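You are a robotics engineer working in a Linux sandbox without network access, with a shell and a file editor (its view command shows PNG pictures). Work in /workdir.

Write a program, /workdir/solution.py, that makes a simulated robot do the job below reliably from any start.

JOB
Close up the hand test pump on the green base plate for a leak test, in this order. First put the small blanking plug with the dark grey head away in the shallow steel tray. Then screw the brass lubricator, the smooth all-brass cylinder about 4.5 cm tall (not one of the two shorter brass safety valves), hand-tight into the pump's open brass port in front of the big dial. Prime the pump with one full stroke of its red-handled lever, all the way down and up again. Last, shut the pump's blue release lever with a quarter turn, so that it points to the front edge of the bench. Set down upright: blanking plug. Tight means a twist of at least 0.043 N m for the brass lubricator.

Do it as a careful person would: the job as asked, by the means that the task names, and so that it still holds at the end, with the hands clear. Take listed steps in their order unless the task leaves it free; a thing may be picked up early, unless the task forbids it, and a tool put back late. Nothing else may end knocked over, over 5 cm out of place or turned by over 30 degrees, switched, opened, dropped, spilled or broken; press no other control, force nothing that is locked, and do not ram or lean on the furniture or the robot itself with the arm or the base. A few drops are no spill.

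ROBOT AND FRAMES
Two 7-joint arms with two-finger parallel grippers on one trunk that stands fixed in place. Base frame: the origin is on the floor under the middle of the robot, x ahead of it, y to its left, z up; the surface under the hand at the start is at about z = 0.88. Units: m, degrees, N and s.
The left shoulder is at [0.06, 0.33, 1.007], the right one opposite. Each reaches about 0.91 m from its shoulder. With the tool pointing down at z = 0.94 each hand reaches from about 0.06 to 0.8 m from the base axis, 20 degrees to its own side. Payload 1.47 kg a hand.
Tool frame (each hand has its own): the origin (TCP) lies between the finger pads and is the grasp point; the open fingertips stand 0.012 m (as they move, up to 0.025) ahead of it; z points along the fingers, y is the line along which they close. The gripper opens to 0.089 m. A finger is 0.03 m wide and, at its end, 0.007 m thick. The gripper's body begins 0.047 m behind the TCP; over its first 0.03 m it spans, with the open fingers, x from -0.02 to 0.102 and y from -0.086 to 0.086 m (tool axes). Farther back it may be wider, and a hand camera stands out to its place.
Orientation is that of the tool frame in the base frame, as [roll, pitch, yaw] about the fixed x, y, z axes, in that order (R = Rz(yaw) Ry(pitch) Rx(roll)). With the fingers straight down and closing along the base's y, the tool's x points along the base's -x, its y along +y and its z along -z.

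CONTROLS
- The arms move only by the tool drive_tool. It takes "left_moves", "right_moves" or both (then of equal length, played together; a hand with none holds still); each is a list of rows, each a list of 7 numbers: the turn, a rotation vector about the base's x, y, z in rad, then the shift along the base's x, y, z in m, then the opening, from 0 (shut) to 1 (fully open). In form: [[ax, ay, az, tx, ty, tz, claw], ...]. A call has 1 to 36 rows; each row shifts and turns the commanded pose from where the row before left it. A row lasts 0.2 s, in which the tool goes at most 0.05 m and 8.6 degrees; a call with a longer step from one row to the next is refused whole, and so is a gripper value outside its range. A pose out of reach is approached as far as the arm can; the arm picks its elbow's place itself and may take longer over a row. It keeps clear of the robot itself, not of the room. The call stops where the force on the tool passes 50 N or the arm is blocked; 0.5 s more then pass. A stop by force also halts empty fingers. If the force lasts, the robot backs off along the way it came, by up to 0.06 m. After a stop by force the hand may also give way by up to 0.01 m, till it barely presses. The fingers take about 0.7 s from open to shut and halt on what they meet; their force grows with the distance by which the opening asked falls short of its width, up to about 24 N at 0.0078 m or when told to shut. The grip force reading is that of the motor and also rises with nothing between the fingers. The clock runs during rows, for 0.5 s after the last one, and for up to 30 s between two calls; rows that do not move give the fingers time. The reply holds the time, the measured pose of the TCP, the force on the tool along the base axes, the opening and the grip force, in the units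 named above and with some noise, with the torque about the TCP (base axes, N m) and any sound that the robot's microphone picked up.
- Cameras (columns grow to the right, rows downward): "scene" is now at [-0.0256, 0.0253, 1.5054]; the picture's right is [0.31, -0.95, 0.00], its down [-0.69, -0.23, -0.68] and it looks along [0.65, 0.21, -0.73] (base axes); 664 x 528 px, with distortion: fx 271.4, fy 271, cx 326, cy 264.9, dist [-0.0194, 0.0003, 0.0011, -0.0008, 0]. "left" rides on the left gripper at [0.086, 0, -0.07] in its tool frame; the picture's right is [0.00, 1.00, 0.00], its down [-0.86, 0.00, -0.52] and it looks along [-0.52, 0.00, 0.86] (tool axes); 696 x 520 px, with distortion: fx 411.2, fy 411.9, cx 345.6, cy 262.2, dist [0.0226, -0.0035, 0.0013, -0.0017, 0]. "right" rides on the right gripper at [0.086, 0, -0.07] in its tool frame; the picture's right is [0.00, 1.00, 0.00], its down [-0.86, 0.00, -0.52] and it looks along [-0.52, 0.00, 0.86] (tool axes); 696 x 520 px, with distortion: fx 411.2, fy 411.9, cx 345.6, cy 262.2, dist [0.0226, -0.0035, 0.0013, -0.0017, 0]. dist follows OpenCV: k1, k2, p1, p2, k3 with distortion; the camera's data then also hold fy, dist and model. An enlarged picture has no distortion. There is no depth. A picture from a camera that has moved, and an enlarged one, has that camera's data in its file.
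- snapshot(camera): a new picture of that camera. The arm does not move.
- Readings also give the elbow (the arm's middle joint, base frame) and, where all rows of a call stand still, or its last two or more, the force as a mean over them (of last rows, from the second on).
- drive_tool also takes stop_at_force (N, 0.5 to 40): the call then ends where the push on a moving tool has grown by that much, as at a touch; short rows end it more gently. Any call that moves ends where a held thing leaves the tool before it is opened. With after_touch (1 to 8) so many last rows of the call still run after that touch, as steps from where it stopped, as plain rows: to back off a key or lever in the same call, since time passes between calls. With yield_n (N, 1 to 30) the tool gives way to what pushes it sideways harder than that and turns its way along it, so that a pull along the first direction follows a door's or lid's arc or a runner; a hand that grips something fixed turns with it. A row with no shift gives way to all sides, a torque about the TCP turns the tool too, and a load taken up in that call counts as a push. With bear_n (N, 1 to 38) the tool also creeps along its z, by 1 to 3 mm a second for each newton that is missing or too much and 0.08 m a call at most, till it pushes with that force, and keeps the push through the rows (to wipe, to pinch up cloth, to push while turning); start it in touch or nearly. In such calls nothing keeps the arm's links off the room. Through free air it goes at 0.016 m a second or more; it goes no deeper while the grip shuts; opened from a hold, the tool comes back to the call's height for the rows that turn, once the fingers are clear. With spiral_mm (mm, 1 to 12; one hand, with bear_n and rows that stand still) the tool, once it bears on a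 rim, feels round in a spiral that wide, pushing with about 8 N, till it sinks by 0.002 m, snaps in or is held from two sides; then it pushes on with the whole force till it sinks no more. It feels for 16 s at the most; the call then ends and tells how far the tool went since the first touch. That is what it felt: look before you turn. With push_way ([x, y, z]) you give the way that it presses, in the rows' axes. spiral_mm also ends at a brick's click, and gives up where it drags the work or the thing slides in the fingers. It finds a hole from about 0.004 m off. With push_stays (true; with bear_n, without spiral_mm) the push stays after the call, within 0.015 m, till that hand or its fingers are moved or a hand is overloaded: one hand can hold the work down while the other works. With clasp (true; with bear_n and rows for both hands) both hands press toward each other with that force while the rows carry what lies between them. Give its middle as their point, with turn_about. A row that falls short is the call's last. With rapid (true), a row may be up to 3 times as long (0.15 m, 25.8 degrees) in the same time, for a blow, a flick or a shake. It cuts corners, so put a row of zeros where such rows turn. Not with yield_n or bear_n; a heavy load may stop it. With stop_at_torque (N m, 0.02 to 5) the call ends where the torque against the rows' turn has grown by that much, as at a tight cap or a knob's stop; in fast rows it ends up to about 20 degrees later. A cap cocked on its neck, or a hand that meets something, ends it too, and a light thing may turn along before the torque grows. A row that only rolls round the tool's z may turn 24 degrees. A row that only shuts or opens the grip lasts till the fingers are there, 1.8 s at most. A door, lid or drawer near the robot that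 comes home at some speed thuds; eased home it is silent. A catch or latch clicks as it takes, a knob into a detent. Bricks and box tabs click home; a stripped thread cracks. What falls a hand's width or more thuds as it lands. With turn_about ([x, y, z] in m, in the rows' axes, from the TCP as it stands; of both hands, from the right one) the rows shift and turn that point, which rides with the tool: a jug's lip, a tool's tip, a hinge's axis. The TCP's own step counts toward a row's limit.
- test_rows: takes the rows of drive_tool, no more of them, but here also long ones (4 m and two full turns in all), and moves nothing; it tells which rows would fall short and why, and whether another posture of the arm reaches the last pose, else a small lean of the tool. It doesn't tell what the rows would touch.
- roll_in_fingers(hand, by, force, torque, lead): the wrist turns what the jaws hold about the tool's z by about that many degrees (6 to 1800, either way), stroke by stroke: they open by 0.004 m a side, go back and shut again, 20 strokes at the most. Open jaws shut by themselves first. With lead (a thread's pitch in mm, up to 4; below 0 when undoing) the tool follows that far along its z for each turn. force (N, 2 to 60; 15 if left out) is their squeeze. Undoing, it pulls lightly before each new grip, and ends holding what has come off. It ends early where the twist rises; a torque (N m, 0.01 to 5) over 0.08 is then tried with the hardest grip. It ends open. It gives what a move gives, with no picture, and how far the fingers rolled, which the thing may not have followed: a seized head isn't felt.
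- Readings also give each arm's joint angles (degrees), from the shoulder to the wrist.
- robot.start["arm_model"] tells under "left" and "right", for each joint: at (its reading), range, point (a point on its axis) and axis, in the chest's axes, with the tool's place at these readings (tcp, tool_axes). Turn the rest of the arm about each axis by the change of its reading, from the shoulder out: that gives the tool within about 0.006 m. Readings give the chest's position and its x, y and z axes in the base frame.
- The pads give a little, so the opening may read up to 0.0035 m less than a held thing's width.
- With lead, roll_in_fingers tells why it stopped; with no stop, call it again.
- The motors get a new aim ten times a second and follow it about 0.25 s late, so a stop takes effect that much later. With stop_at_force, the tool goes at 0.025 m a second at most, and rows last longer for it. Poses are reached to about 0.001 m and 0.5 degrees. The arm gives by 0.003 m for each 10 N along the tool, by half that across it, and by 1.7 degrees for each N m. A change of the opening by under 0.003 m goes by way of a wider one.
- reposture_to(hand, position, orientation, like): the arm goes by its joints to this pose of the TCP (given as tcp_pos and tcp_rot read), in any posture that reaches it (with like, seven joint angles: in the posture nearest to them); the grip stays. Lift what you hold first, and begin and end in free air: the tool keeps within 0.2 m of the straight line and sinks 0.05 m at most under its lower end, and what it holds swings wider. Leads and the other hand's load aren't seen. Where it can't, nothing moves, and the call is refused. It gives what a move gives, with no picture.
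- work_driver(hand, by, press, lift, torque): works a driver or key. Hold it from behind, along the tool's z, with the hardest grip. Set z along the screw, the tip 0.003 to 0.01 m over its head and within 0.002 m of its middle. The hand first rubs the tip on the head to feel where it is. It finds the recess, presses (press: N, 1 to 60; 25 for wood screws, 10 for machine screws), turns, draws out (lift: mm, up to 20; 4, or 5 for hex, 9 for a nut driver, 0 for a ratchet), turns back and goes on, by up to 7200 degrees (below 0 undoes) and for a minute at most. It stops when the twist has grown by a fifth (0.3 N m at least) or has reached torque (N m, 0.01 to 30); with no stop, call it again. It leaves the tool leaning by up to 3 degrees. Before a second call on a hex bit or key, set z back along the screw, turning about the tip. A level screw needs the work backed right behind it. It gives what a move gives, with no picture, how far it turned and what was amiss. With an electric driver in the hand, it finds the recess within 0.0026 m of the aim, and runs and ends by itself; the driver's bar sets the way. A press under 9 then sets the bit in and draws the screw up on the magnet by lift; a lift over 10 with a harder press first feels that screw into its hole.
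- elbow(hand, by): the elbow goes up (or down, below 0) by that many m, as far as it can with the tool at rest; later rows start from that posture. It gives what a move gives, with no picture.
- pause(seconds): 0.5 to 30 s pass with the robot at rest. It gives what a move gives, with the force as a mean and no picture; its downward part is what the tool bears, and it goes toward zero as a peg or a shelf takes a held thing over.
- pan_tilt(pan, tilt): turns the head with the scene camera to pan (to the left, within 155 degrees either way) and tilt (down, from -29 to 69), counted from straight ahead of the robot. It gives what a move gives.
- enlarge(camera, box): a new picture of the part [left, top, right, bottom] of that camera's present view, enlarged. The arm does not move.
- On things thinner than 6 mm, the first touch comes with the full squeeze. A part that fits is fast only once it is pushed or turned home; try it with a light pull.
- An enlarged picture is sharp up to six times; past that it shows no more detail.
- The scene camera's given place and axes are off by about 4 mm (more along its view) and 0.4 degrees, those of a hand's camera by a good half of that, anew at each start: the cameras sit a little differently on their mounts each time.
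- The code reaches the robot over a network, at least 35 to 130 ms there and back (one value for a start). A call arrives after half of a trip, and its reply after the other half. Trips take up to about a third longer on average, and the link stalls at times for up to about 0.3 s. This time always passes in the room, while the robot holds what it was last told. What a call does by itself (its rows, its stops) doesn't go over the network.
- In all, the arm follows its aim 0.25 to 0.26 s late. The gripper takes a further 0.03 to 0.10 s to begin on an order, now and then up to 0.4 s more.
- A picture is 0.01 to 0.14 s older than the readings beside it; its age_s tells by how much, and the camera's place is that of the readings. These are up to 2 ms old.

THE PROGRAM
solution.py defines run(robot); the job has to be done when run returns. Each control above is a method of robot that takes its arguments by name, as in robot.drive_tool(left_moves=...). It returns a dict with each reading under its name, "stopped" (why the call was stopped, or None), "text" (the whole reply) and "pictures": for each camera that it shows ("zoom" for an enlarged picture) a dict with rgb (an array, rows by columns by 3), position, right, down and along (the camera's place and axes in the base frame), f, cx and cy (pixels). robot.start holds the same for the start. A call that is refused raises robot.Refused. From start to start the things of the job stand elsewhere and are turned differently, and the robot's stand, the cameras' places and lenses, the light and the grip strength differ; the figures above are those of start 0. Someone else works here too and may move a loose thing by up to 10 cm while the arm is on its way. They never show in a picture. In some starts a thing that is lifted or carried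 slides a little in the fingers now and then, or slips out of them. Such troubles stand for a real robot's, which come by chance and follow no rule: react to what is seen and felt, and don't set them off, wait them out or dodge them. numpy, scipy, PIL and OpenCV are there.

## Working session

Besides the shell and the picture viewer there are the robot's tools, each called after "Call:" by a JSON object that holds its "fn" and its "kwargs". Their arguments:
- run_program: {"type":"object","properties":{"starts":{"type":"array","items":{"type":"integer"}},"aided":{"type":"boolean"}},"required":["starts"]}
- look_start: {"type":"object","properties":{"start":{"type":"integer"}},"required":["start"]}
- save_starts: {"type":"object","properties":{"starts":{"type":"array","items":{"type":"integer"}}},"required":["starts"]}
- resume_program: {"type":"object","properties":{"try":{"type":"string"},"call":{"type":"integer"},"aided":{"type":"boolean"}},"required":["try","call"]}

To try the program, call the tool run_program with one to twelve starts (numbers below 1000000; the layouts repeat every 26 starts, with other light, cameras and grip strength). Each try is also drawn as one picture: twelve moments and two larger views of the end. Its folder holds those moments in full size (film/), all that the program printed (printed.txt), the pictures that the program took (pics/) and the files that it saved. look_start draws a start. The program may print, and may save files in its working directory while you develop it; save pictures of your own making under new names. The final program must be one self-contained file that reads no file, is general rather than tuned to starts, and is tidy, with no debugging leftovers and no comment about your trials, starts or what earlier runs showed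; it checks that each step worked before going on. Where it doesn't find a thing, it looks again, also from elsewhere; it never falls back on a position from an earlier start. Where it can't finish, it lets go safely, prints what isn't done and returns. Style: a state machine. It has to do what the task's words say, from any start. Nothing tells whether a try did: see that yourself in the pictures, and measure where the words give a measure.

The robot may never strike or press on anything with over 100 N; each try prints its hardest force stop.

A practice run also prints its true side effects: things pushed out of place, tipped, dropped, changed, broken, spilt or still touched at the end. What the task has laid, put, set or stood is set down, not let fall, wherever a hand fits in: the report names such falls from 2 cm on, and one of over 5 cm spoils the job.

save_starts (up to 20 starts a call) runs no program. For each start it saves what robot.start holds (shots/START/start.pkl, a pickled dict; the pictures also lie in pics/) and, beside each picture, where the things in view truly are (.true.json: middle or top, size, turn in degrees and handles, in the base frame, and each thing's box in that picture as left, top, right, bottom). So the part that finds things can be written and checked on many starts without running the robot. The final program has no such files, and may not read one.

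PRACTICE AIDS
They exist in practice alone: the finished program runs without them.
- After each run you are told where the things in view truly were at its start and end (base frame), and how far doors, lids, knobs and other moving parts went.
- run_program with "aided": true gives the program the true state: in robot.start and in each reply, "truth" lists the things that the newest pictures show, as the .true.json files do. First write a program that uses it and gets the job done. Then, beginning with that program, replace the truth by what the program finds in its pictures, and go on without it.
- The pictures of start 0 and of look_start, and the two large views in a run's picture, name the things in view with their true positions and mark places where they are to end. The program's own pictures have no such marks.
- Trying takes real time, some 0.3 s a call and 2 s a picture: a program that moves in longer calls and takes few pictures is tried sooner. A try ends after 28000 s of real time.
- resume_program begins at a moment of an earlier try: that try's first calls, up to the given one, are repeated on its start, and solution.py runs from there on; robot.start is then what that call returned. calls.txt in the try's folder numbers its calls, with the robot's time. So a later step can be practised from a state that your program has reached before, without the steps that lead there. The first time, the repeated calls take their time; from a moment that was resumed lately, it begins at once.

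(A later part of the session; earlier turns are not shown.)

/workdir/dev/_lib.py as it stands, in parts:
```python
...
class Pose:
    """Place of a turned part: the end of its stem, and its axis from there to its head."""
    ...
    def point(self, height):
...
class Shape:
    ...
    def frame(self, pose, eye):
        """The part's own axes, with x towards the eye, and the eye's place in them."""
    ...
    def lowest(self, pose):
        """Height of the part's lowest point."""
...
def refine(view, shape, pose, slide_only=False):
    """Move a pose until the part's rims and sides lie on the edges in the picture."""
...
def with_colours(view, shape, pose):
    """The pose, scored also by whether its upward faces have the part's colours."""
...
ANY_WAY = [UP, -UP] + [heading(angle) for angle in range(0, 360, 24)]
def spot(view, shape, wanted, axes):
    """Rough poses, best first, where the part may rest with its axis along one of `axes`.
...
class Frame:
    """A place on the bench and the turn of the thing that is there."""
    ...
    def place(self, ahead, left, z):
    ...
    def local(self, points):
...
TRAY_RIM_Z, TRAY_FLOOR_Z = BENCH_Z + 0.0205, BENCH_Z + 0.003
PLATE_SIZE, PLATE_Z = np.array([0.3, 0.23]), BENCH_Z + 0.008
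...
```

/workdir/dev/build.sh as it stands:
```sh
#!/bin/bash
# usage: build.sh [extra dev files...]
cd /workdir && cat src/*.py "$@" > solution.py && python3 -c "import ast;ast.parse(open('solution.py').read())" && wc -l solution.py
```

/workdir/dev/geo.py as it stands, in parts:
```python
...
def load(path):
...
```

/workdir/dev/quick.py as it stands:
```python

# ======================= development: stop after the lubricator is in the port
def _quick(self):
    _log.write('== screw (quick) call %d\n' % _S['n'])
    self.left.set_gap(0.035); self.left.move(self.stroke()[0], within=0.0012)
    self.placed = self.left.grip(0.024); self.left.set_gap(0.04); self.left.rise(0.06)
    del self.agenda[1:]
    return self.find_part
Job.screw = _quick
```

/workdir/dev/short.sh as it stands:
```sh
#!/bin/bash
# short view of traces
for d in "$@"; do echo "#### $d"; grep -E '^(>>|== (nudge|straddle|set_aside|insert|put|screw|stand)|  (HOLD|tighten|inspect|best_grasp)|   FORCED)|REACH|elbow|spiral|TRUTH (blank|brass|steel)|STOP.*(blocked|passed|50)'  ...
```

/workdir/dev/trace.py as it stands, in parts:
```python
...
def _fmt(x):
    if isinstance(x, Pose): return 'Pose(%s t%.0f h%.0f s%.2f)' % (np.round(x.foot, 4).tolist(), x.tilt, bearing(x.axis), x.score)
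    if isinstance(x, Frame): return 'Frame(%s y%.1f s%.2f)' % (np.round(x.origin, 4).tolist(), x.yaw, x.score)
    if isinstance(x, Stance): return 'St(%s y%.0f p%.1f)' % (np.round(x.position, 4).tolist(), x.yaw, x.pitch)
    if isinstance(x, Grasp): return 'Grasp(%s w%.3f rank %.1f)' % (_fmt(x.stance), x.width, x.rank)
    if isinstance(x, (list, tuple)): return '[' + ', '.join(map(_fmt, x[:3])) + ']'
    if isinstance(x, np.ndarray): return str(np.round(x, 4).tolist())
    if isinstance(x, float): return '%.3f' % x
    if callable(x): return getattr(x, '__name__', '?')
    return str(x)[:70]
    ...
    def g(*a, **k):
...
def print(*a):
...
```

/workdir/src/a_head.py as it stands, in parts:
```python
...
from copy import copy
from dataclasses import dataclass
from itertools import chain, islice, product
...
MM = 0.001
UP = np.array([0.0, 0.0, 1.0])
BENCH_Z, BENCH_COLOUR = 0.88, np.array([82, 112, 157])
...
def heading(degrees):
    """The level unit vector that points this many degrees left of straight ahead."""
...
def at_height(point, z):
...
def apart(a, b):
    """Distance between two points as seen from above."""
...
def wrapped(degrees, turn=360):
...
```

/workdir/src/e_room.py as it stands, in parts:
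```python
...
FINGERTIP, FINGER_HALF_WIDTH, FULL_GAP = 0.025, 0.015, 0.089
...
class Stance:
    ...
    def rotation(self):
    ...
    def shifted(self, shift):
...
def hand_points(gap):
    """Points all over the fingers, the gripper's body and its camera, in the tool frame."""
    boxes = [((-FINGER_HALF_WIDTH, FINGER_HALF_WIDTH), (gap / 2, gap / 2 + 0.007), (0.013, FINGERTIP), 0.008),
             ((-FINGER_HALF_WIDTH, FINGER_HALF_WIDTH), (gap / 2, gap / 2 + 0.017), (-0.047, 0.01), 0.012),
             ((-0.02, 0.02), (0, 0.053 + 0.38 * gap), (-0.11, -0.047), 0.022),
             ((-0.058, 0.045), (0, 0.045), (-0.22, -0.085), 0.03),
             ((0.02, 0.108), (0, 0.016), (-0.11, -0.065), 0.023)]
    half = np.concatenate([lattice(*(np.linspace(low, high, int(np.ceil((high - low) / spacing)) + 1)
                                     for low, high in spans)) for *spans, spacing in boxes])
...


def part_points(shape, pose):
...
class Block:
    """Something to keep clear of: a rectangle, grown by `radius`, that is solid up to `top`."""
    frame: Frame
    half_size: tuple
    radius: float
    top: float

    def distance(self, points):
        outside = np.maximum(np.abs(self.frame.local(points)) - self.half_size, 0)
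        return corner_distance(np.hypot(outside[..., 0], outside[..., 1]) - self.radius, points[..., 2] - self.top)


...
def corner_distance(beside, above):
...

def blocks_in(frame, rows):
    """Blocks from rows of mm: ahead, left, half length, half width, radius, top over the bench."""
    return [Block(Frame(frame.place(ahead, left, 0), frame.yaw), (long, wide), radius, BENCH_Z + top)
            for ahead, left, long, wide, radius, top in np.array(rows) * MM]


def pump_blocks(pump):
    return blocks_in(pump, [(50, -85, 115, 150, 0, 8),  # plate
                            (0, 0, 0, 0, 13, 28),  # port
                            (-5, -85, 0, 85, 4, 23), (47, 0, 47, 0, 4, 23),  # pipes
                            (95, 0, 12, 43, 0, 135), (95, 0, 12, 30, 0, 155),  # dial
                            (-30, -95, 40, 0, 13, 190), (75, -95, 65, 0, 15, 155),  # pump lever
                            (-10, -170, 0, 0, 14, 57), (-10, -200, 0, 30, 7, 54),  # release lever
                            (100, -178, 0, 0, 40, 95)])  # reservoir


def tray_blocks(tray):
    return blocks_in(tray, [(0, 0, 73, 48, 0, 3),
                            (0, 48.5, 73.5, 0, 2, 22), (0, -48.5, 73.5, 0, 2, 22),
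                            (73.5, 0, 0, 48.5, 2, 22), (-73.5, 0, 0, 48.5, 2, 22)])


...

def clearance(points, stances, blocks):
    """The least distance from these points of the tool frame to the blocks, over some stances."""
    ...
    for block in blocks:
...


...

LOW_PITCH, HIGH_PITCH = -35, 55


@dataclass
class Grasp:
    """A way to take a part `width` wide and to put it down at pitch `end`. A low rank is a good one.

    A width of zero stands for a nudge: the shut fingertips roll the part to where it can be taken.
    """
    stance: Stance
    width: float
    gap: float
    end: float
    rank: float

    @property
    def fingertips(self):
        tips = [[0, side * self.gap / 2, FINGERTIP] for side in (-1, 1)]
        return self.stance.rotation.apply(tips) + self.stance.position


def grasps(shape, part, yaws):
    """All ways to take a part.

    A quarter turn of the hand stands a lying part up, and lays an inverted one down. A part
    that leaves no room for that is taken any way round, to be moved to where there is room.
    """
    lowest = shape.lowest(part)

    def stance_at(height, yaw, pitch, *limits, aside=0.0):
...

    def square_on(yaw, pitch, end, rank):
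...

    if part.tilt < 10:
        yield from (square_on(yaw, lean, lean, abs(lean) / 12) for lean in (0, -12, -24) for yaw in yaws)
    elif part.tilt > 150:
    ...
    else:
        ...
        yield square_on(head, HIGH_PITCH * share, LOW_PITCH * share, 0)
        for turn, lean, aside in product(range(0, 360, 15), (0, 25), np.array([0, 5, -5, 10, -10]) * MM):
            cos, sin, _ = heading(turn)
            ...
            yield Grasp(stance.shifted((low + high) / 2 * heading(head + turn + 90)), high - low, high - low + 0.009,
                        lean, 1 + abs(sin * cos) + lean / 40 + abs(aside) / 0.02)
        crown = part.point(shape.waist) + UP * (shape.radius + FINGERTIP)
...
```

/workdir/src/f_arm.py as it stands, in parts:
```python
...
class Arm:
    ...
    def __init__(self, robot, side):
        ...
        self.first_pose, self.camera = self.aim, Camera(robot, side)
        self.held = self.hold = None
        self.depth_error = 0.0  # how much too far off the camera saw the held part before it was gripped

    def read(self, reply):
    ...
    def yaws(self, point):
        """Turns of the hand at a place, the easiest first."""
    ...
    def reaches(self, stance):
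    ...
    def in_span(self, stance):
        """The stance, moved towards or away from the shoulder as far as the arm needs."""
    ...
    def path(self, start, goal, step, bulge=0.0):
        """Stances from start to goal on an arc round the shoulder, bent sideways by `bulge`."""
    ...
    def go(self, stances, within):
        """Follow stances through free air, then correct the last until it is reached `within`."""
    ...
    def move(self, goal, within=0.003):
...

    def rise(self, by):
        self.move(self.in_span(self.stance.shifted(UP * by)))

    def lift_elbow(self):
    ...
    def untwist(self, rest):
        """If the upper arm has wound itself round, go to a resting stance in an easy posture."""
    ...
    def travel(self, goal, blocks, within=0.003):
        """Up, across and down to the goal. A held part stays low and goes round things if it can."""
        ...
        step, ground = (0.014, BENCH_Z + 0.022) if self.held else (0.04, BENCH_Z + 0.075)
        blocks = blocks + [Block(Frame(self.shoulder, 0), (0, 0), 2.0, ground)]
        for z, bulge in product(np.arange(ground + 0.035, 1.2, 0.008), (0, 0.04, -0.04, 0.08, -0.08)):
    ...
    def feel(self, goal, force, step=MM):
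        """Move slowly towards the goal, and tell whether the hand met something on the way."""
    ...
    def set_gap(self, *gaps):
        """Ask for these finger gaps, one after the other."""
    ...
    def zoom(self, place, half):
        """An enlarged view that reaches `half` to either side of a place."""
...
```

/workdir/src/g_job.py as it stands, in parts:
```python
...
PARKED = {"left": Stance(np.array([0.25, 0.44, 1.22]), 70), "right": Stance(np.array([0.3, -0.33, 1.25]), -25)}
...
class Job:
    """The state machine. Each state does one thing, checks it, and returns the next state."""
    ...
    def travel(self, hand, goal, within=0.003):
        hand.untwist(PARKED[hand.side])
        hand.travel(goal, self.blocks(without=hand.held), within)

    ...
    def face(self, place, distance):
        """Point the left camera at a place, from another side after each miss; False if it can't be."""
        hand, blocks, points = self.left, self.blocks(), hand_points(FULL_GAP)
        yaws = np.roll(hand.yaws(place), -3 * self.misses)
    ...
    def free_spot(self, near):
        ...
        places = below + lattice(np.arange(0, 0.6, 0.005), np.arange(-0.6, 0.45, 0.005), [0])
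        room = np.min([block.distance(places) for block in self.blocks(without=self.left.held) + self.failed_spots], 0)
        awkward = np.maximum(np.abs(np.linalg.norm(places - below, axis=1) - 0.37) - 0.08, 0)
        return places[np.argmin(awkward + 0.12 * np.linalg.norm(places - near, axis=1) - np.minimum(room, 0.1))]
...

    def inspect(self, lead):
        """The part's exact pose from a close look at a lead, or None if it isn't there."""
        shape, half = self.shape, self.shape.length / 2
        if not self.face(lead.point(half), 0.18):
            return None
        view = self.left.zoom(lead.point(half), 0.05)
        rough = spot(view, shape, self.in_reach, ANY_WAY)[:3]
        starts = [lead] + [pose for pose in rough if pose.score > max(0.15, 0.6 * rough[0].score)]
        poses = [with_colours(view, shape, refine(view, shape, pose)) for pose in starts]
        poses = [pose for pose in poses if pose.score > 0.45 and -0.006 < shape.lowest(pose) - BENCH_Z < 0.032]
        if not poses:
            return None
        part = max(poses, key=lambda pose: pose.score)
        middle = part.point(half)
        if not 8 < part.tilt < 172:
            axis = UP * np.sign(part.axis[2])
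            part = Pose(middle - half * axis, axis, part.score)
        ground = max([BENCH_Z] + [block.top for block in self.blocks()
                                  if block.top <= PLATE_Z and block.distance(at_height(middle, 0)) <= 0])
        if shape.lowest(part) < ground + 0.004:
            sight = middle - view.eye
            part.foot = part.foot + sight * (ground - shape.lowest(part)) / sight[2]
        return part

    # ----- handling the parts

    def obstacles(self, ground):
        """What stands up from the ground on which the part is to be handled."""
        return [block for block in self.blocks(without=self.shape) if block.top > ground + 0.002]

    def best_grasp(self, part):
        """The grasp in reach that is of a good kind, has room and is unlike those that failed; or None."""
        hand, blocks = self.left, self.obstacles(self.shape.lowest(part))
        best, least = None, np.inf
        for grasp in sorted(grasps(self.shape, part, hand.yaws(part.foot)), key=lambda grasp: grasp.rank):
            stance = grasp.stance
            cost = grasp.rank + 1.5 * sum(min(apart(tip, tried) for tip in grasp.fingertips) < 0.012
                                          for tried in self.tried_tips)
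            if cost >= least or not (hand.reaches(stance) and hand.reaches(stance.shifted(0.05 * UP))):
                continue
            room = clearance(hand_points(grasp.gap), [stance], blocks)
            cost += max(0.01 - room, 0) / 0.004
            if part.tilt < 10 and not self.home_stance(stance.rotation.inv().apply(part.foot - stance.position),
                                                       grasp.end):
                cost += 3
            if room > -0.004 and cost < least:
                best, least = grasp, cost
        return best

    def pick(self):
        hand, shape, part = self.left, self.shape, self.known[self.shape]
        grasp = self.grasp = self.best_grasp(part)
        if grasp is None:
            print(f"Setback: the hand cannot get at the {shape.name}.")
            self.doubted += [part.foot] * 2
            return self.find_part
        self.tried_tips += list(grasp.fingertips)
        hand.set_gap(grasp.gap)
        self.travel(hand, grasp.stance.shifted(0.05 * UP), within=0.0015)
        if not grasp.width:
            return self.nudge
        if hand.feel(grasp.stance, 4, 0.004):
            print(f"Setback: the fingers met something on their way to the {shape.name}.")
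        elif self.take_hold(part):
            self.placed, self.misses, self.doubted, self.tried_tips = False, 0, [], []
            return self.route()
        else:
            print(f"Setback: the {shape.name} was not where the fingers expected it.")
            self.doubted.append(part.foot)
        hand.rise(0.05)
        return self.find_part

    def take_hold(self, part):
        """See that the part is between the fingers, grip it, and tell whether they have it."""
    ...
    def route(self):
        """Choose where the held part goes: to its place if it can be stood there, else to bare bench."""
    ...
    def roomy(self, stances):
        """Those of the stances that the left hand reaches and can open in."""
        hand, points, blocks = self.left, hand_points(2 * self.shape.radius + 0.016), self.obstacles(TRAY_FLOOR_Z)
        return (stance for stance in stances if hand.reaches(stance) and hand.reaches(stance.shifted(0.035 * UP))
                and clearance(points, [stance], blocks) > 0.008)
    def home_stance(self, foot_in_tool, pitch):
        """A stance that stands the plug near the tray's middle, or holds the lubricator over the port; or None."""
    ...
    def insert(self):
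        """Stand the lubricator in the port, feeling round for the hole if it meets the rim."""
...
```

View /workdir/view/m.png

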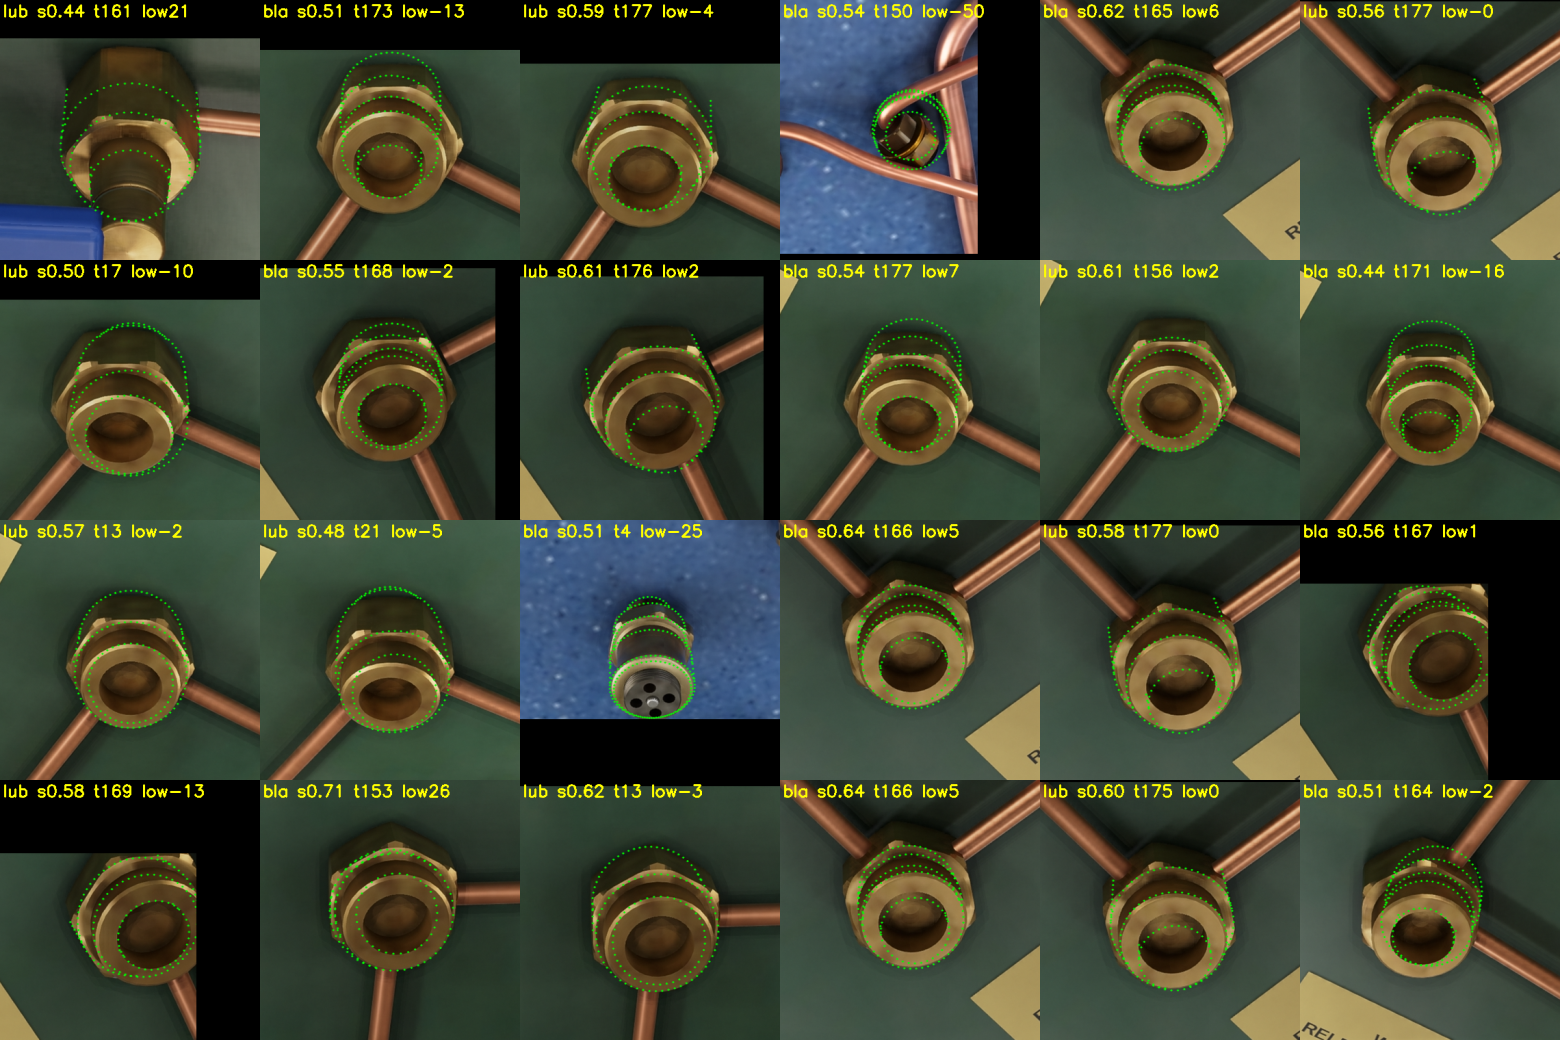

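```bash
cd /workdir; rm -rf dev/src_v2; cp -r src dev/src_v2; cat dev/t_room.py; python3 dev/mont.py view/m.png 2 1.2 runs/021_start2/pics/$(ls runs/021_start2/pics | grep left.png | sed -n 12p) runs/021_start2/film/$(ls runs/021_start2/film | tail -1); ls runs/021_start2/film
```

```text
from ds import *
S=lib(); np.set_printoptions(precision=4,suppress=True)
import time
pump=S.Frame(np.array([0.595,0.065,0.908]),0); B=S.pump_blocks(pump); pts=S.hand_points(0.035); print(len(pts))
for yaw in (-30,-20,0,5,26,35): print(yaw,round(S.clearance(pts,[S.Stance(np.array([0.595,0.065,0.945]),yaw)],B),4))
for sh in (S.PLUG,S.LUBRICATOR):
  for ax,z in ((S.UP,0.88),(-S.UP,0.88+sh.length),(S.heading(200),0.88+sh.radius)):
    p=S.Pose(np.array([0.35,0.3,z]),ax)
    for kind in S.grasps(sh,p,[45],[0,-12]):
        for g in kind[:2]:
            st=g.stance; low=(st.rotation.apply(S.hand_points(g.gap))+st.position)[:,2].min()
            print(sh.name[:5],ax.round(1),st.position,round(st.yaw),st.pitch,'waist in tool',st.rotation.inv().apply(p.point(sh.waist)-st.position),'low %.4f'%low)
t=time.time(); S.clearance(pts,[S.Stance(np.array([0.595,0.065,0.945]),0)]*30,B); print(time.time()-t)
00_0s.png
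01_35s.png
02_88s.png
03_133s.png
04_222s.png
05_329s.png
06_515s.png
07_719s.png
08_898s.png
09_1059s.png
10_1306s.png
11_1527s.png
```

View /workdir/view/m.png

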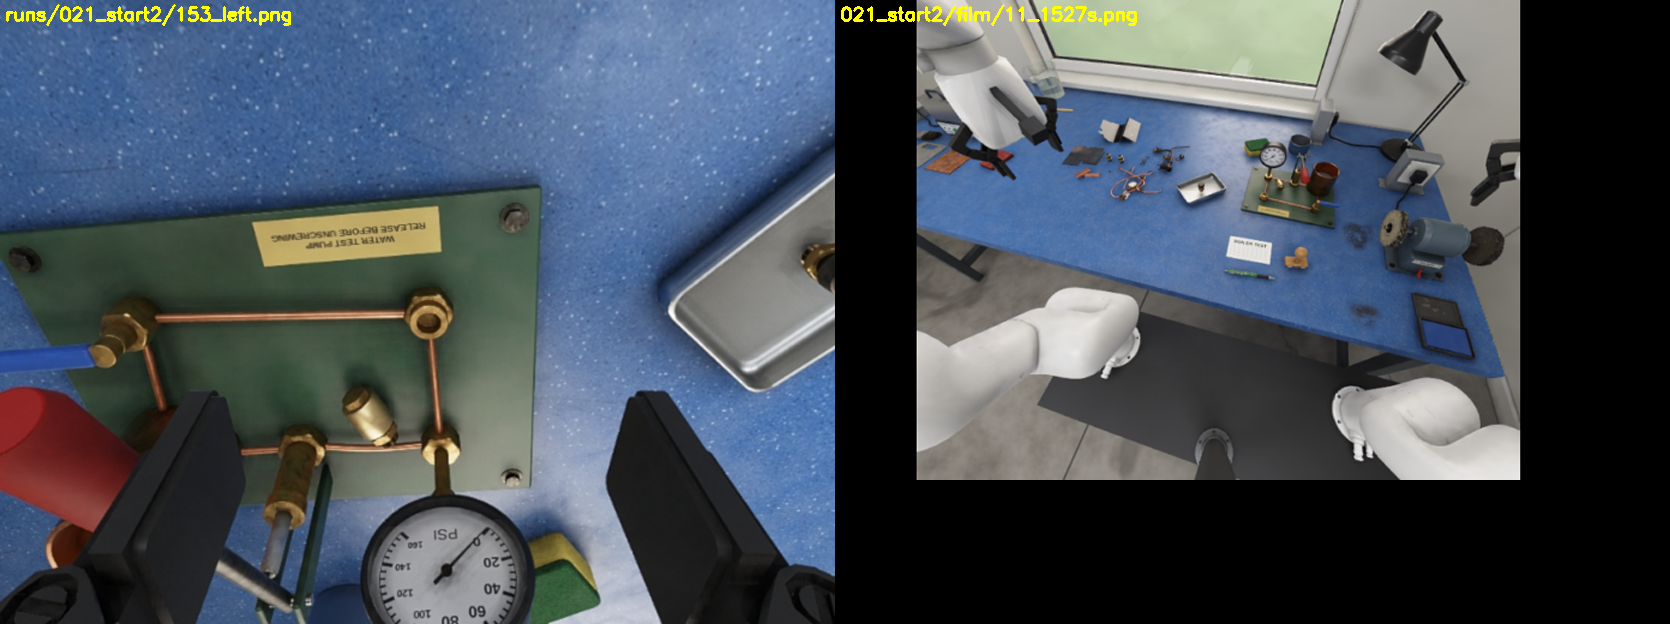

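```bash
cd /workdir; python3 - <<'E'
p='src/e_room.py'; s=open(p).read()
def rep(old,new):
    global s
    assert s.count(old)==1,(s.count(old),old)
    s=s.replace(old,new)
rep('''             ((-0.058, 0.045), (0, 0.045), (-0.22, -0.085), 0.03),
''','''             ((-0.058, 0.045), (0, 0.045), (-0.26, -0.085), 0.026),
''')
rep('''    """Something to keep clear of: a rectangle, grown by `radius`, that is solid up to `top`."""
    frame: Frame
    half_size: tuple
    radius: float
    top: float

    def distance(self, points):
        outside = np.maximum(np.abs(self.frame.local(points)) - self.half_size, 0)
        return corner_distance(np.hypot(outside[..., 0], outside[..., 1]) - self.radius, points[..., 2] - self.top)
''','''    """Something to keep clear of: a rectangle, grown by `radius`, that is solid from `bottom` to `top`."""
    frame: Frame
    half_size: tuple
    radius: float
    top: float
    bottom: float = 0.0

    def distance(self, points):
        outside, z = np.maximum(np.abs(self.frame.local(points)) - self.half_size, 0), points[..., 2]
        return corner_distance(np.hypot(outside[..., 0], outside[..., 1]) - self.radius,
                               np.maximum(z - self.top, self.bottom - z))
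''')
a=s.index('def blocks_in'); b=s.index('def tray_blocks')
s=s[:a]+'''def blocks_in(frame, rows):
    """Blocks from rows of mm: ahead, left, half length, half width, radius, top and any underside over the bench."""
    return [Block(Frame(frame.place(ahead, left, 0), frame.yaw), (long, wide), radius, *(BENCH_Z + np.array(heights)))
            for ahead, left, long, wide, radius, *heights in (np.array(row) * MM for row in rows)]


def pump_blocks(pump):
    return blocks_in(pump, [(50, -85, 115, 150, 0, 8),  # plate
                            (0, 0, 0, 0, 13, 28),  # port
                            (-5, -85, 0, 85, 4, 23), (97, -85, 0, 85, 4, 23),  # pipes across
                            (47, 0, 47, 0, 4, 23), (45, -174, 55, 0, 4, 23),  # pipes along
                            (95, 0, 0, 0, 13, 70),  # stalk of the dial
                            (95, 0, 12, 43, 0, 135, 72), (95, 0, 12, 30, 0, 155, 58),  # dial
                            (120, -95, 20, 0, 16, 125),  # ram and pivot
                            (72, -95, 26, 0, 12, 140, 105), (20, -95, 26, 0, 12, 160, 123),  # pump lever
                            (-22, -95, 16, 0, 13, 176, 136), (-54, -95, 16, 0, 13, 190, 148),  # its handle
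                            (-10, -170, 0, 0, 14, 57), (-10, -200, 0, 30, 7, 54),  # release lever
                            (100, -178, 0, 0, 40, 95)])  # reservoir


'''+s[b:]
rep('''def clearance(points, stances, blocks):''','''def grounded(blocks):
    """The blocks with the space under any overhang filled in."""
    return [replace(block, bottom=0.0) if isinstance(block, Block) else block for block in blocks]


def clearance(points, stances, blocks):''')
rep('''    """A way to take a part `width` wide and to put it down at pitch `end`. A low rank is a good one.

    A width of zero stands for a nudge: the shut fingertips roll the part to where it can be taken.
    """
    stance: Stance
    width: float
    gap: float
    end: float
    rank: float
''','''    """A way to take a part `width` wide and to put it down at pitch `end`. A low rank is a good one.

    A width of zero stands for a nudge: the shut fingertips roll the part to where it can be taken.
    """
    stance: Stance
    width: float
    gap: float
    end: float
    rank: float

    def way_in(self, blocks, reaches):
        """Stances that lead from under open sky to just over the grasp; None if there is no such way."""
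        points, low = hand_points(self.gap), self.stance.shifted(0.025 * UP)
        roofs = grounded(block for block in blocks if isinstance(block, Block) and block.bottom)
        if clearance(points, [self.stance], roofs) > 0.002:
            return [self.stance.shifted(0.05 * UP)]
        if clearance(points, [low], blocks) > 0.004:
            for out, turn, slope in product((0.04, 0.08, 0.12), range(0, 360, 30), (0.6, 0)):
                line = [low.shifted(by * (heading(turn) + slope * UP)) for by in np.arange(out, 0, -0.015)]
                if (reaches(line[0]) and clearance(points, line[:1], roofs) > 0.012
                        and clearance(points, line, blocks) > 0.004):
                    return [line[0], low]
        return None
''')
rep('''        for turn, lean, aside in product(range(0, 360, 15), (0, 25), np.array([0, 5, -5, 10, -10]) * MM):''',
'''        for turn, lean, aside in product(range(0, 360, 15), LEANS, np.array([0, 5, -5, 10, -10]) * MM):''')
rep('''lean, 1 + abs(sin * cos) + lean / 40 + abs(aside) / 0.02)''','''lean, 1 + abs(sin * cos) + abs(lean) / 40 + abs(aside) / 0.02)''')
rep('''LOW_PITCH, HIGH_PITCH = -35, 55
''','''LOW_PITCH, HIGH_PITCH = -35, 55
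LEANS = (0, 25, -25, 40, HIGH_PITCH)
''')
rep('''        yield from (square_on(yaw, lean, lean, abs(lean) / 12) for lean in (0, -12, -24) for yaw in yaws)''',
'''        yield from (square_on(yaw, lean, lean, abs(lean) / 12) for lean in (-12, *LEANS) for yaw in yaws)''')
open(p,'w').write(s)

p='src/a_head.py'; s=open(p).read()
rep('from dataclasses import dataclass','from dataclasses import dataclass, replace')
open(p,'w').write(s)

p='src/f_arm.py'; s=open(p).read()
rep('''        self.held = self.hold = None
        self.depth_error''','''        self.held = self.hold = None
        self.way_out = []  # the stances by which the hand came in under an overhang
        self.depth_error''')
rep('''    def rise(self, by):
        self.move(self.in_span(self.stance.shifted(UP * by)))
''','''    def back_out(self):
        """Come out from under an overhang the way the hand went in."""
        while self.way_out:
            self.go(self.line(self.way_out[-1], 0.008), within=0.003)
            self.way_out.pop()

    def rise(self, by):
        self.back_out()
        self.move(self.in_span(self.stance.shifted(UP * by)))
''')
rep('''        blocks = blocks + [Block(Frame(self.shoulder, 0), (0, 0), 2.0, ground)]''','''        blocks = grounded(blocks) + [Block(Frame(self.shoulder, 0), (0, 0), 2.0, ground)]''')
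s=s.replace('self.go(self.line(self.way_out[-1], 0.008), within=0.003)','self.move(self.way_out[-1])')
open(p,'w').write(s)

p='src/g_job.py'; s=open(p).read()
rep('''        hand.untwist(PARKED[hand.side])
''','''        hand.back_out()
        hand.untwist(PARKED[hand.side])
''')
rep('''        hand, blocks, points = self.left, self.blocks(), hand_points(FULL_GAP)''','''        hand, blocks, points = self.left, grounded(self.blocks()), hand_points(FULL_GAP)''')
rep('''        hand, points, blocks = self.left, hand_points(2 * self.shape.radius + 0.016), self.obstacles(TRAY_FLOOR_Z)
''','''        hand, blocks = self.left, grounded(self.obstacles(TRAY_FLOOR_Z))
        points = hand_points(2 * self.shape.radius + 0.016)
''')
rep('''        room = np.min([block.distance(places) for block in self.blocks(without=self.left.held) + self.failed_spots], 0)
''','''        blocks = grounded(self.blocks(without=self.left.held)) + self.failed_spots
        room = np.min([block.distance(places) for block in blocks], axis=0)
''')
a=s.index('    def inspect(self'); b=s.index('    # ----- handling the parts')
s=s[:a]+'''    def inspect(self, lead):
        """The part's exact pose from a close look at a lead, or None if it isn't there."""
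        shape, half = self.shape, self.shape.length / 2
        if not self.face(lead.point(half), 0.18):
            return None
        view = self.left.zoom(lead.point(half), 0.05)
        rough = spot(view, shape, self.in_reach, ANY_WAY)[:3]
        starts = [lead] + [pose for pose in rough if pose.score > max(0.15, 0.6 * rough[0].score)]
        poses = [with_colours(view, shape, refine(view, shape, pose)) for pose in starts]
        parts = [self.at_rest(pose, view.eye) for pose in poses if pose.score > 0.45]
        return max(filter(None, parts), key=lambda part: part.score, default=None)

    def at_rest(self, pose, eye):
        """The pose settled along the line of sight onto the ground; None if no part can rest like that."""
        shape, half = self.shape, self.shape.length / 2
        middle = pose.point(half)
        axis = pose.axis if 10 < pose.tilt < 170 else UP * np.sign(pose.axis[2])
        part = Pose(middle - half * axis, axis, pose.score)
        ground = max([BENCH_Z] + [block.top for block in self.blocks()
                                  if block.top <= PLATE_Z and block.distance(at_height(middle, BENCH_Z)) <= 0])
        height = shape.lowest(part) - ground
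        if height < 0.006:
            part.foot = part.foot - (middle - eye) * height / (middle - eye)[2]
        things = self.obstacles(ground)
        inside = any(block.distance(part.point(half)) < 0.005 for block in things if block is not self.clutter)
        flat = height < 0.006 and abs(wrapped(part.tilt, 90)) < 12
        propped = part.tilt < 140 and any(block.distance(part_points(shape, part)).min() < 0.005 for block in things)
        return part if -0.009 < height < 0.025 and (flat or propped) and not inside else None

'''+s[b:]
a=s.index('    def best_grasp(self'); b=s.index('    def take_hold(self')
s=s[:a]+'''    def best_grasp(self, part):
        """The grasp that is of a good kind, has room and is unlike those that failed, and the way in to it."""
        hand, blocks = self.left, self.obstacles(self.shape.lowest(part))
        best, least = (None, None), np.inf
        for grasp in sorted(grasps(self.shape, part, hand.yaws(part.foot)), key=lambda grasp: grasp.rank):
            stance = grasp.stance
            cost = grasp.rank + 1.5 * sum(min(apart(tip, tried) for tip in grasp.fingertips) < 0.012
                                          for tried in self.tried_tips)
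            if cost >= least or not (hand.reaches(stance) and hand.reaches(stance.shifted(0.05 * UP))):
                continue
            room = clearance(hand_points(grasp.gap), [stance], blocks)
            cost += max(0.01 - room, 0) / 0.004
            if part.tilt < 10 and not self.home_stance(stance.rotation.inv().apply(part.foot - stance.position),
                                                       grasp.end):
                cost += 3
            way = room > -0.004 and cost < least and grasp.way_in(blocks, hand.reaches)
            if way and cost + len(way) - 1 < least:
                best, least = (grasp, way), cost + len(way) - 1
        return best

    def pick(self):
        hand, shape, part = self.left, self.shape, self.known[self.shape]
        self.grasp, way = self.best_grasp(part)
        if not way:
            print(f"Setback: the hand cannot get at the {shape.name}.")
            self.doubted += [part.foot] * 2
            return self.find_part
        self.tried_tips += list(self.grasp.fingertips)
        hand.set_gap(self.grasp.gap)
        self.travel(hand, way[0], within=0.0015)
        hand.way_out = way[:1] if way[1:] else []
        touched = any(hand.feel(stance, 4, 0.004) for stance in way[1:])
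        hand.way_out += way[1:] * (not touched)
        if not touched and not self.grasp.width:
            return self.nudge
        if touched or hand.feel(self.grasp.stance, 4, 0.004):
            print(f"Setback: the fingers met something on their way to the {shape.name}.")
        elif self.take_hold(part):
            self.placed, self.misses, self.doubted, self.tried_tips = False, 0, [], []
            return self.route()
        else:
            print(f"Setback: the {shape.name} was not where the fingers expected it.")
            self.doubted.append(part.foot)
        hand.rise(0.05)
        return self.find_part

'''+s[b:]
open(p,'w').write(s)
E
cat > dev/t_map.py <<'E'
import sys,pickle,time,numpy as np
sys.path.insert(0,'dev'); from ds import *
L=lib(); np.set_printoptions(precision=3,suppress=True,linewidth=220)
class R: pass
r=R(); r.start=pickle.load(open('shots/2/start.pkl','rb'))
j=L.Job(r); j.agenda.pop(0); j.pump=L.Frame(np.array([float(sys.argv[1]),0.015,0.908]),0); sh=L.LUBRICATOR
rng=np.random.default_rng(int(sys.argv[2])); B=L.pump_blocks(j.pump); T=[]
print('     '+''.join('%5d'%(y*1000) for y in np.arange(0.04,-0.21,-0.03)))
for x in (0.072,0.05,0.022,-0.025,-0.05,-0.08,-0.11):
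    row='%4d '%(x*1000)
    for y in np.arange(0.04,-0.21,-0.03):
        for k in range(30):
            z=0.9 if x>-0.07 else 0.892; ax=L.heading(rng.uniform(0,360)); p=L.Pose(j.pump.place(x,y,z)-ax*0.0225,ax,0.7)
            if min(b.distance(L.part_points(sh,p)).min() for b in B)>-0.0005: break
        else: row+='    .'; continue
        t=time.time(); g,way=j.best_grasp(p); T.append(time.time()-t)
        row+='    X' if g is None else '%5s'%(('n' if not g.width else 't' if g.rank==0 else 'r')+('u' if len(way)>1 else '')+'%d'%g.stance.pitch)[-5:]
    print(row,flush=True)
print('time',np.mean(T),np.max(T))
E
timeout 560 python3 dev/t_map.py 0.595 0
```

```text
        40   10  -19  -49  -79 -109 -139 -169 -199
  72  r-25 ru55    .    X    X    X    .    .    .
  50  t-35 r-25  r40  r55 ru55    X    X    . r-25
  22   r25 r-25    .  t55 tu55    X ru55 ru55  r25
 -25   t55   r0   n0 ru55 ru55    X    X    .    .
 -50  t-35   r0  r25 tu55tu-35    X ru40  t55  r25
 -80   r25   n0  t55  t55tu-35 r-25 t-35   n0  r40
-110   t55 t-35  t55 r-25 r-25 r-25 r-25   r0   r0
time 1.0272323521700772 2.2717859745025635
```

```bash
cd /workdir; grep -n -A4 "FORCED DROP at 20/21" runs/021_start2/trace.txt | cut -c1-120; cat > dev/resume.py <<'E'

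# ======================= development: resume with the plug already in the tray
_run0 = run
def run(robot):
    robot.drive_tool(left_moves=[[0, 0, 0, 0, 0, 0.04, 1]] * 5)
    o = robot.drive_tool(left_moves=[[0, 0, 0, -0.04, 0.03, 0, 1]] * 5)
    pics = {c: robot.snapshot(camera=c)['pictures'][c] for c in ('scene', 'left', 'right')}
    class P:
        start, Refused = {**o, 'pictures': pics}, robot.Refused
        def __getattr__(self, n): return getattr(robot, n)
    _run0(P())
_init0 = Job.__init__
def _init(self, robot):
    _init0(self, robot); self.placed = True
Job.__init__ = _init
E
sed -i "s/    if isinstance(x, Grasp): return/    if isinstance(x, tuple) and x and isinstance(x[0], Grasp): return _fmt(x[0]) + ' way%d' % len(x[1])\n    if isinstance(x, Grasp): return/" dev/trace.py; dev/build.sh dev/trace.py dev/quick.py dev/resume.py; sed -n 83,88p runs/021_start2/calls.txt
```

```text
195:   FORCED DROP at 20/21 [0.596 0.015 0.961]
196-      #85 l n9  p[0.596, 0.0142, 0.9615] r[179.9, 0.0, -174.6] g0.0000 F[-0.5, -0.2, 0.3] J[30, 31, 2, 75, -1, 74, -
197-    TRUTH brass lubricator ([0.669, -0.028, 0.9], 90, None)
198->> Setback: the lubricator slipped out of the fingers.
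199-== find_part  call 85 t 161
1736 solution.py
83 152.9 s drive_tool
84 157.6 s drive_tool
85 161.0 s drive_tool
86 162.7 s drive_tool
87 164.1 s drive_tool
88 164.2 s snapshot
```

Call:
{"fn": "resume_program", "kwargs": {"try": "021_start2", "call": 85, "aided": true}}

```text
start 2: the program ran to its end; ended at 1230 s after 439 calls; force stops 0; side effects: gauge nut was pushed out of place; picture: runs/022_start2/film.png
truly, at the start (base frame, m): blanking plug middle [0.242, 0.4, 0.895], turned 144.0 degrees; steel parts tray top [0.584, 0.233, 0.883], turned 44.0 degrees; test port middle [0.595, 0.015, 0.898], turned -90.0 degrees; pump lever middle [0.584, -0.08, 1.033], turned to -0.0 degrees (shut 0.0, open 30.0); release lever middle [0.585, -0.181, 0.929], turned to 90.0 degrees (shut 0.0, open 90.0); rubber stamp middle [0.37, -0.111, 0.919], turned -80.0 degrees; pen middle [0.3, 0.009, 0.885], turned -85.0 degrees; index card middle [0.385, 0.024, 0.88], turned -87.0 degrees; brass lubricator middle [0.4, 0.139, 0.902], turned -90.0 degrees
truly, at the end (base frame, m): blanking plug middle [0.585, 0.233, 0.899], turned 73.0 degrees; steel parts tray top [0.584, 0.233, 0.883], turned 44.0 degrees; test port middle [0.595, 0.015, 0.898], turned -90.0 degrees; pump lever middle [0.584, -0.08, 1.033], turned to -0.0 degrees (shut 0.0, open 30.0); release lever middle [0.585, -0.181, 0.929], turned to 90.0 degrees (shut 0.0, open 90.0); polishing mop middle [0.48, -0.44, 0.985], turned to 0.0 degrees (shut 0.0, open 360.0); polisher switch middle [0.412, -0.433, 0.908], turned to 0.0 degrees (shut 0.0, open 50.0); ink pad middle [0.29, -0.475, 0.888], turned -90.0 degrees; rubber stamp middle [0.37, -0.111, 0.919], turned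 -80.0 degrees; pressure gauge middle [0.553, 0.483, 0.89], turned -92.0 degrees; thick copper pipe middle [0.544, 0.505, 0.887], turned -90.0 degrees
truly, parts that move: pump lever turns from 0 (shut) to 30 (open) degrees: -0 at the start, -0 to -0 on the way, -0 at the end; release lever turns from 0 (shut) to 90 (open) degrees: 90 at the start, 90 to 90 on the way, 90 at the end; polishing mop turns from 0 (shut) to 360 (open) degrees: 0 at the start, 0 to 0 on the way, 0 at the end; polisher switch turns from 0 (shut) to 50 (open) degrees: 0 at the start, 0 to 0 on the way, 0 at the end; valve adjuster turns from -180 (shut) to 180 (open) degrees: -0 at the start, -0 to -0 on the way, 0 at the end; gauge needle turns from 0 (shut) to 272 (open) degrees: -0 at the start, -0 to -0 on the way, -0 at the end; pump ram slides from -1 (shut) to 20 (open) mm: 0 at the start, 0 to 0 on the way, 0 at the end; valve lever turns from 0 (shut) to 60 (open) degrees: -0 at the start, -0 to -0 on the way, -0 at the end
Setback: the blanking plug slipped out of the fingers.
Setback: the blanking plug slipped out of the fingers.
Setback: the blanking plug was not where the fingers expected it.
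Setback: the blanking plug slipped out of the fingers.
Done: blanking plug stood in the tray.
Setback: the lubricator is not to be seen from here.
Setback: the lubricator is not to be seen from here.
Setback: the lubricator is not to be seen from here.
Setback: the lubricator was not where the fingers expected it.
Done: lubricator screwed in hand-tight.
calls 434 t 1229.6
```

```bash
cd /workdir; dev/short.sh runs/022_start2 | grep -v "^HOLD" | awk '{ if ($0=="inspect -> None") {n++} else { if (n) print "  (" n " x None)"; n=0; print } }' | head -120
```

```text
#### runs/022_start2
TRUTH plug ([0.397, 0.398, 0.895], 180
TRUTH steel parts tray ([0.584, 0.233, 0.891], 0
TRUTH lub ([0.621, 0.029, 0.906], 114
inspect -> Pose([0.3969, 0.3981, 0.911] t180 h-180 s0.75)
best_grasp -> Grasp(St([0.4028, 0.4157, 0.9136] y251 p-35.0) w0.022 rank 0.0) way1
== set_aside  call 25 t 215
TRUTH plug ([0.351, 0.47, 0.946], 108
TRUTH plug ([0.325, 0.474, 0.92], 90
TRUTH plug ([0.324, 0.476, 0.898], 90
TRUTH plug ([0.325, 0.476, 0.891], 90
inspect -> Pose([0.3297, 0.4904, 0.891] t90 h-106 s0.74)
best_grasp -> Grasp(St([0.3212, 0.4603, 0.9122] y74 p-35.0) w0.022 rank 0.0) way1
== set_aside  call 45 t 258
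TRUTH plug ([0.28, 0.39, 0.891], 90
>> Setback: the plug slipped out of the fingers.
TRUTH plug ([0.274, 0.386, 0.891], 90
inspect -> Pose([0.2824, 0.3729, 0.8908] t89 h124 s0.61)
best_grasp -> Grasp(St([0.2736, 0.3857, 0.908] y124 p0.0) w0.022 rank 1.0) way1
== set_aside  call 57 t 281
TRUTH plug ([0.314, 0.469, 0.922], 90
TRUTH plug ([0.315, 0.468, 0.899], 90
TRUTH plug ([0.315, 0.469, 0.891], 90
inspect -> Pose([0.3107, 0.4537, 0.8903] t88 h74 s0.76)
best_grasp -> Grasp(St([0.3192, 0.4835, 0.9125] y254 p-34.3) w0.022 rank 0.0) way1
== set_aside  call 76 t 320
TRUTH plug ([0.459, 0.494, 0.891], 90
>> Setback: the plug slipped out of the fingers.
inspect -> Pose([0.449, 0.4823, 0.8904] t88 h51 s0.66)
best_grasp -> Grasp(St([0.4554, 0.4971, 0.912] y141 p25.0) w0.031 rank 1.6) way1
== set_aside  call 90 t 351
TRUTH plug ([0.374, 0.525, 0.921], 90
TRUTH plug ([0.375, 0.525, 0.898], 90
TRUTH plug ([0.374, 0.525, 0.891], 90
inspect -> Pose([0.365, 0.5136, 0.8903] t88 h57 s0.66)
best_grasp -> Grasp(St([0.3821, 0.5395, 0.9125] y237 p-34.3) w0.022 rank 0.0) way1
TRUTH plug ([0.455, 0.555, 0.891], 90
>> Setback: the plug was not where the fingers expected it.
  (1 x None)
inspect -> Pose([0.4431, 0.5449, 0.8904] t88 h43 s0.67)
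best_grasp -> Grasp(St([0.4545, 0.5554, 0.9089] y133 p0.0) w0.031 rank 1.0) way1
TRUTH plug ([0.456, 0.553, 0.891], 90
== set_aside  call 121 t 414
TRUTH plug ([0.403, 0.583, 0.922], 90
TRUTH plug ([0.403, 0.583, 0.898], 90
TRUTH plug ([0.403, 0.583, 0.891], 90
inspect -> Pose([0.3961, 0.5704, 0.8903] t88 h62 s0.71)
best_grasp -> Grasp(St([0.4108, 0.5977, 0.9125] y242 p-34.3) w0.022 rank 0.0) way1
== set_aside  call 139 t 451
TRUTH plug ([0.416, 0.6, 0.932], 11
TRUTH plug ([0.411, 0.599, 0.925], 2
TRUTH plug ([0.411, 0.599, 0.901], 2
TRUTH plug ([0.411, 0.599, 0.896], 2
TRUTH plug ([0.411, 0.599, 0.895], 0
inspect -> Pose([0.4109, 0.5996, 0.88] t0 h0 s0.79)
best_grasp -> Grasp(St([0.4109, 0.5996, 0.92] y83 p0.0) w0.022 rank 0.0) way1
== put_in_tray  call 159 t 494
TRUTH plug ([0.376, 0.622, 0.891], 90
>> Setback: the plug slipped out of the fingers.
inspect -> Pose([0.3918, 0.6218, 0.891] t90 h178 s0.55)
best_grasp -> Grasp(St([0.3605, 0.623, 0.9122] y358 p-35.0) w0.022 rank 0.0) way1
== set_aside  call 174 t 523
TRUTH plug ([0.367, 0.639, 0.928], 38
TRUTH plug ([0.36, 0.625, 0.925], 0
#177 elbow {'hand': 'left', 'by': 0.2} ([0.1278, 0.5259, 1.2184], [0.3604, 0.6468, 0.941]
TRUTH plug ([0.36, 0.624, 0.903], 0
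TRUTH plug ([0.36, 0.624, 0.896], 0
inspect -> Pose([0.3602, 0.6244, 0.88] t0 h0 s0.78)
best_grasp -> Grasp(St([0.3602, 0.6244, 0.92] y89 p0.0) w0.022 rank 0.0) way1
== put_in_tray  call 198 t 580
TRUTH plug ([0.577, 0.3, 0.928], 0
TRUTH plug ([0.585, 0.233, 0.928], 0
TRUTH plug ([0.583, 0.232, 0.904], 0
TRUTH plug ([0.585, 0.233, 0.9], 0
inspect -> Pose([0.5855, 0.2335, 0.883] t0 h0 s0.78)
>> Done: plug stood in the tray.
  (5 x None)
#237 elbow {'hand': 'left', 'by': 0.2} ([0.1739, 0.204, 1.2496], [0.5642, 0.0312, 0.9916]
  (8 x None)
>> Setback: the lubricator is not to be seen from here.
  (12 x None)
>> Setback: the lubricator is not to be seen from here.
  (9 x None)
>> Setback: the lubricator is not to be seen from here.
  (5 x None)
inspect -> Pose([0.6065, 0.0146, 0.913] t110 h40 s0.55)
best_grasp -> Grasp(St([0.6259, 0.0285, 0.9242] y355 p-25.0) w0.040 rank 2.6) way1
>> Setback: the lubricator was not where the fingers expected it.
inspect -> Pose([0.6062, 0.0149, 0.9134] t111 h39 s0.61)
best_grasp -> Grasp(St([0.6076, 0.0268, 0.916] y369 p-25.0) w0.034 rank 2.6) way1
TRUTH lub ([0.625, 0.02, 0.91], 102
== set_aside  call 379 t 1111
TRUTH lub ([0.419, 0.184, 0.932], 102
TRUTH lub ([0.42, 0.184, 0.908], 102
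TRUTH lub ([0.42, 0.183, 0.901], 102
TRUTH lub ([0.418, 0.19, 0.892], 90
inspect -> Pose([0.3984, 0.1801, 0.8915] t88 h24 s0.63)
best_grasp -> Grasp(St([0.43, 0.1945, 0.9125] y204 p-34.3) w0.024 rank 0.0) way1
== set_aside  call 397 t 1150
TRUTH lub ([0.426, 0.184, 0.942], 17
TRUTH lub ([0.412, 0.189, 0.929], 3
TRUTH lub ([0.417, 0.192, 0.932], 3
TRUTH lub ([0.417, 0.191, 0.908], 3
TRUTH lub ([0.416, 0.191, 0.903], 3
TRUTH lub ([0.418, 0.192, 0.902], 0
inspect -> Pose([0.4183, 0.1918, 0.88] t0 h0 s0.70)
best_grasp -> Grasp(St([0.4183, 0.1918, 0.922] y24 p0.0) w0.024 rank 0.0) way1
== insert  call 417 t 1194
TRUTH lub ([0.595, 0.016, 0.943], 0
TRUTH lub ([0.596, 0.016, 0.937], 0
TRUTH lub ([0.595, 0.014, 0.936], 0
TRUTH lub ([0.595, 0.015, 0.925], 0
== screw (quick) call 425
inspect -> Pose([0.5952, 0.0138, 0.904] t0 h0 s0.75)
>> Done: lubricator screwed in hand-tight.
== stand_down  call 433 t 1222
```

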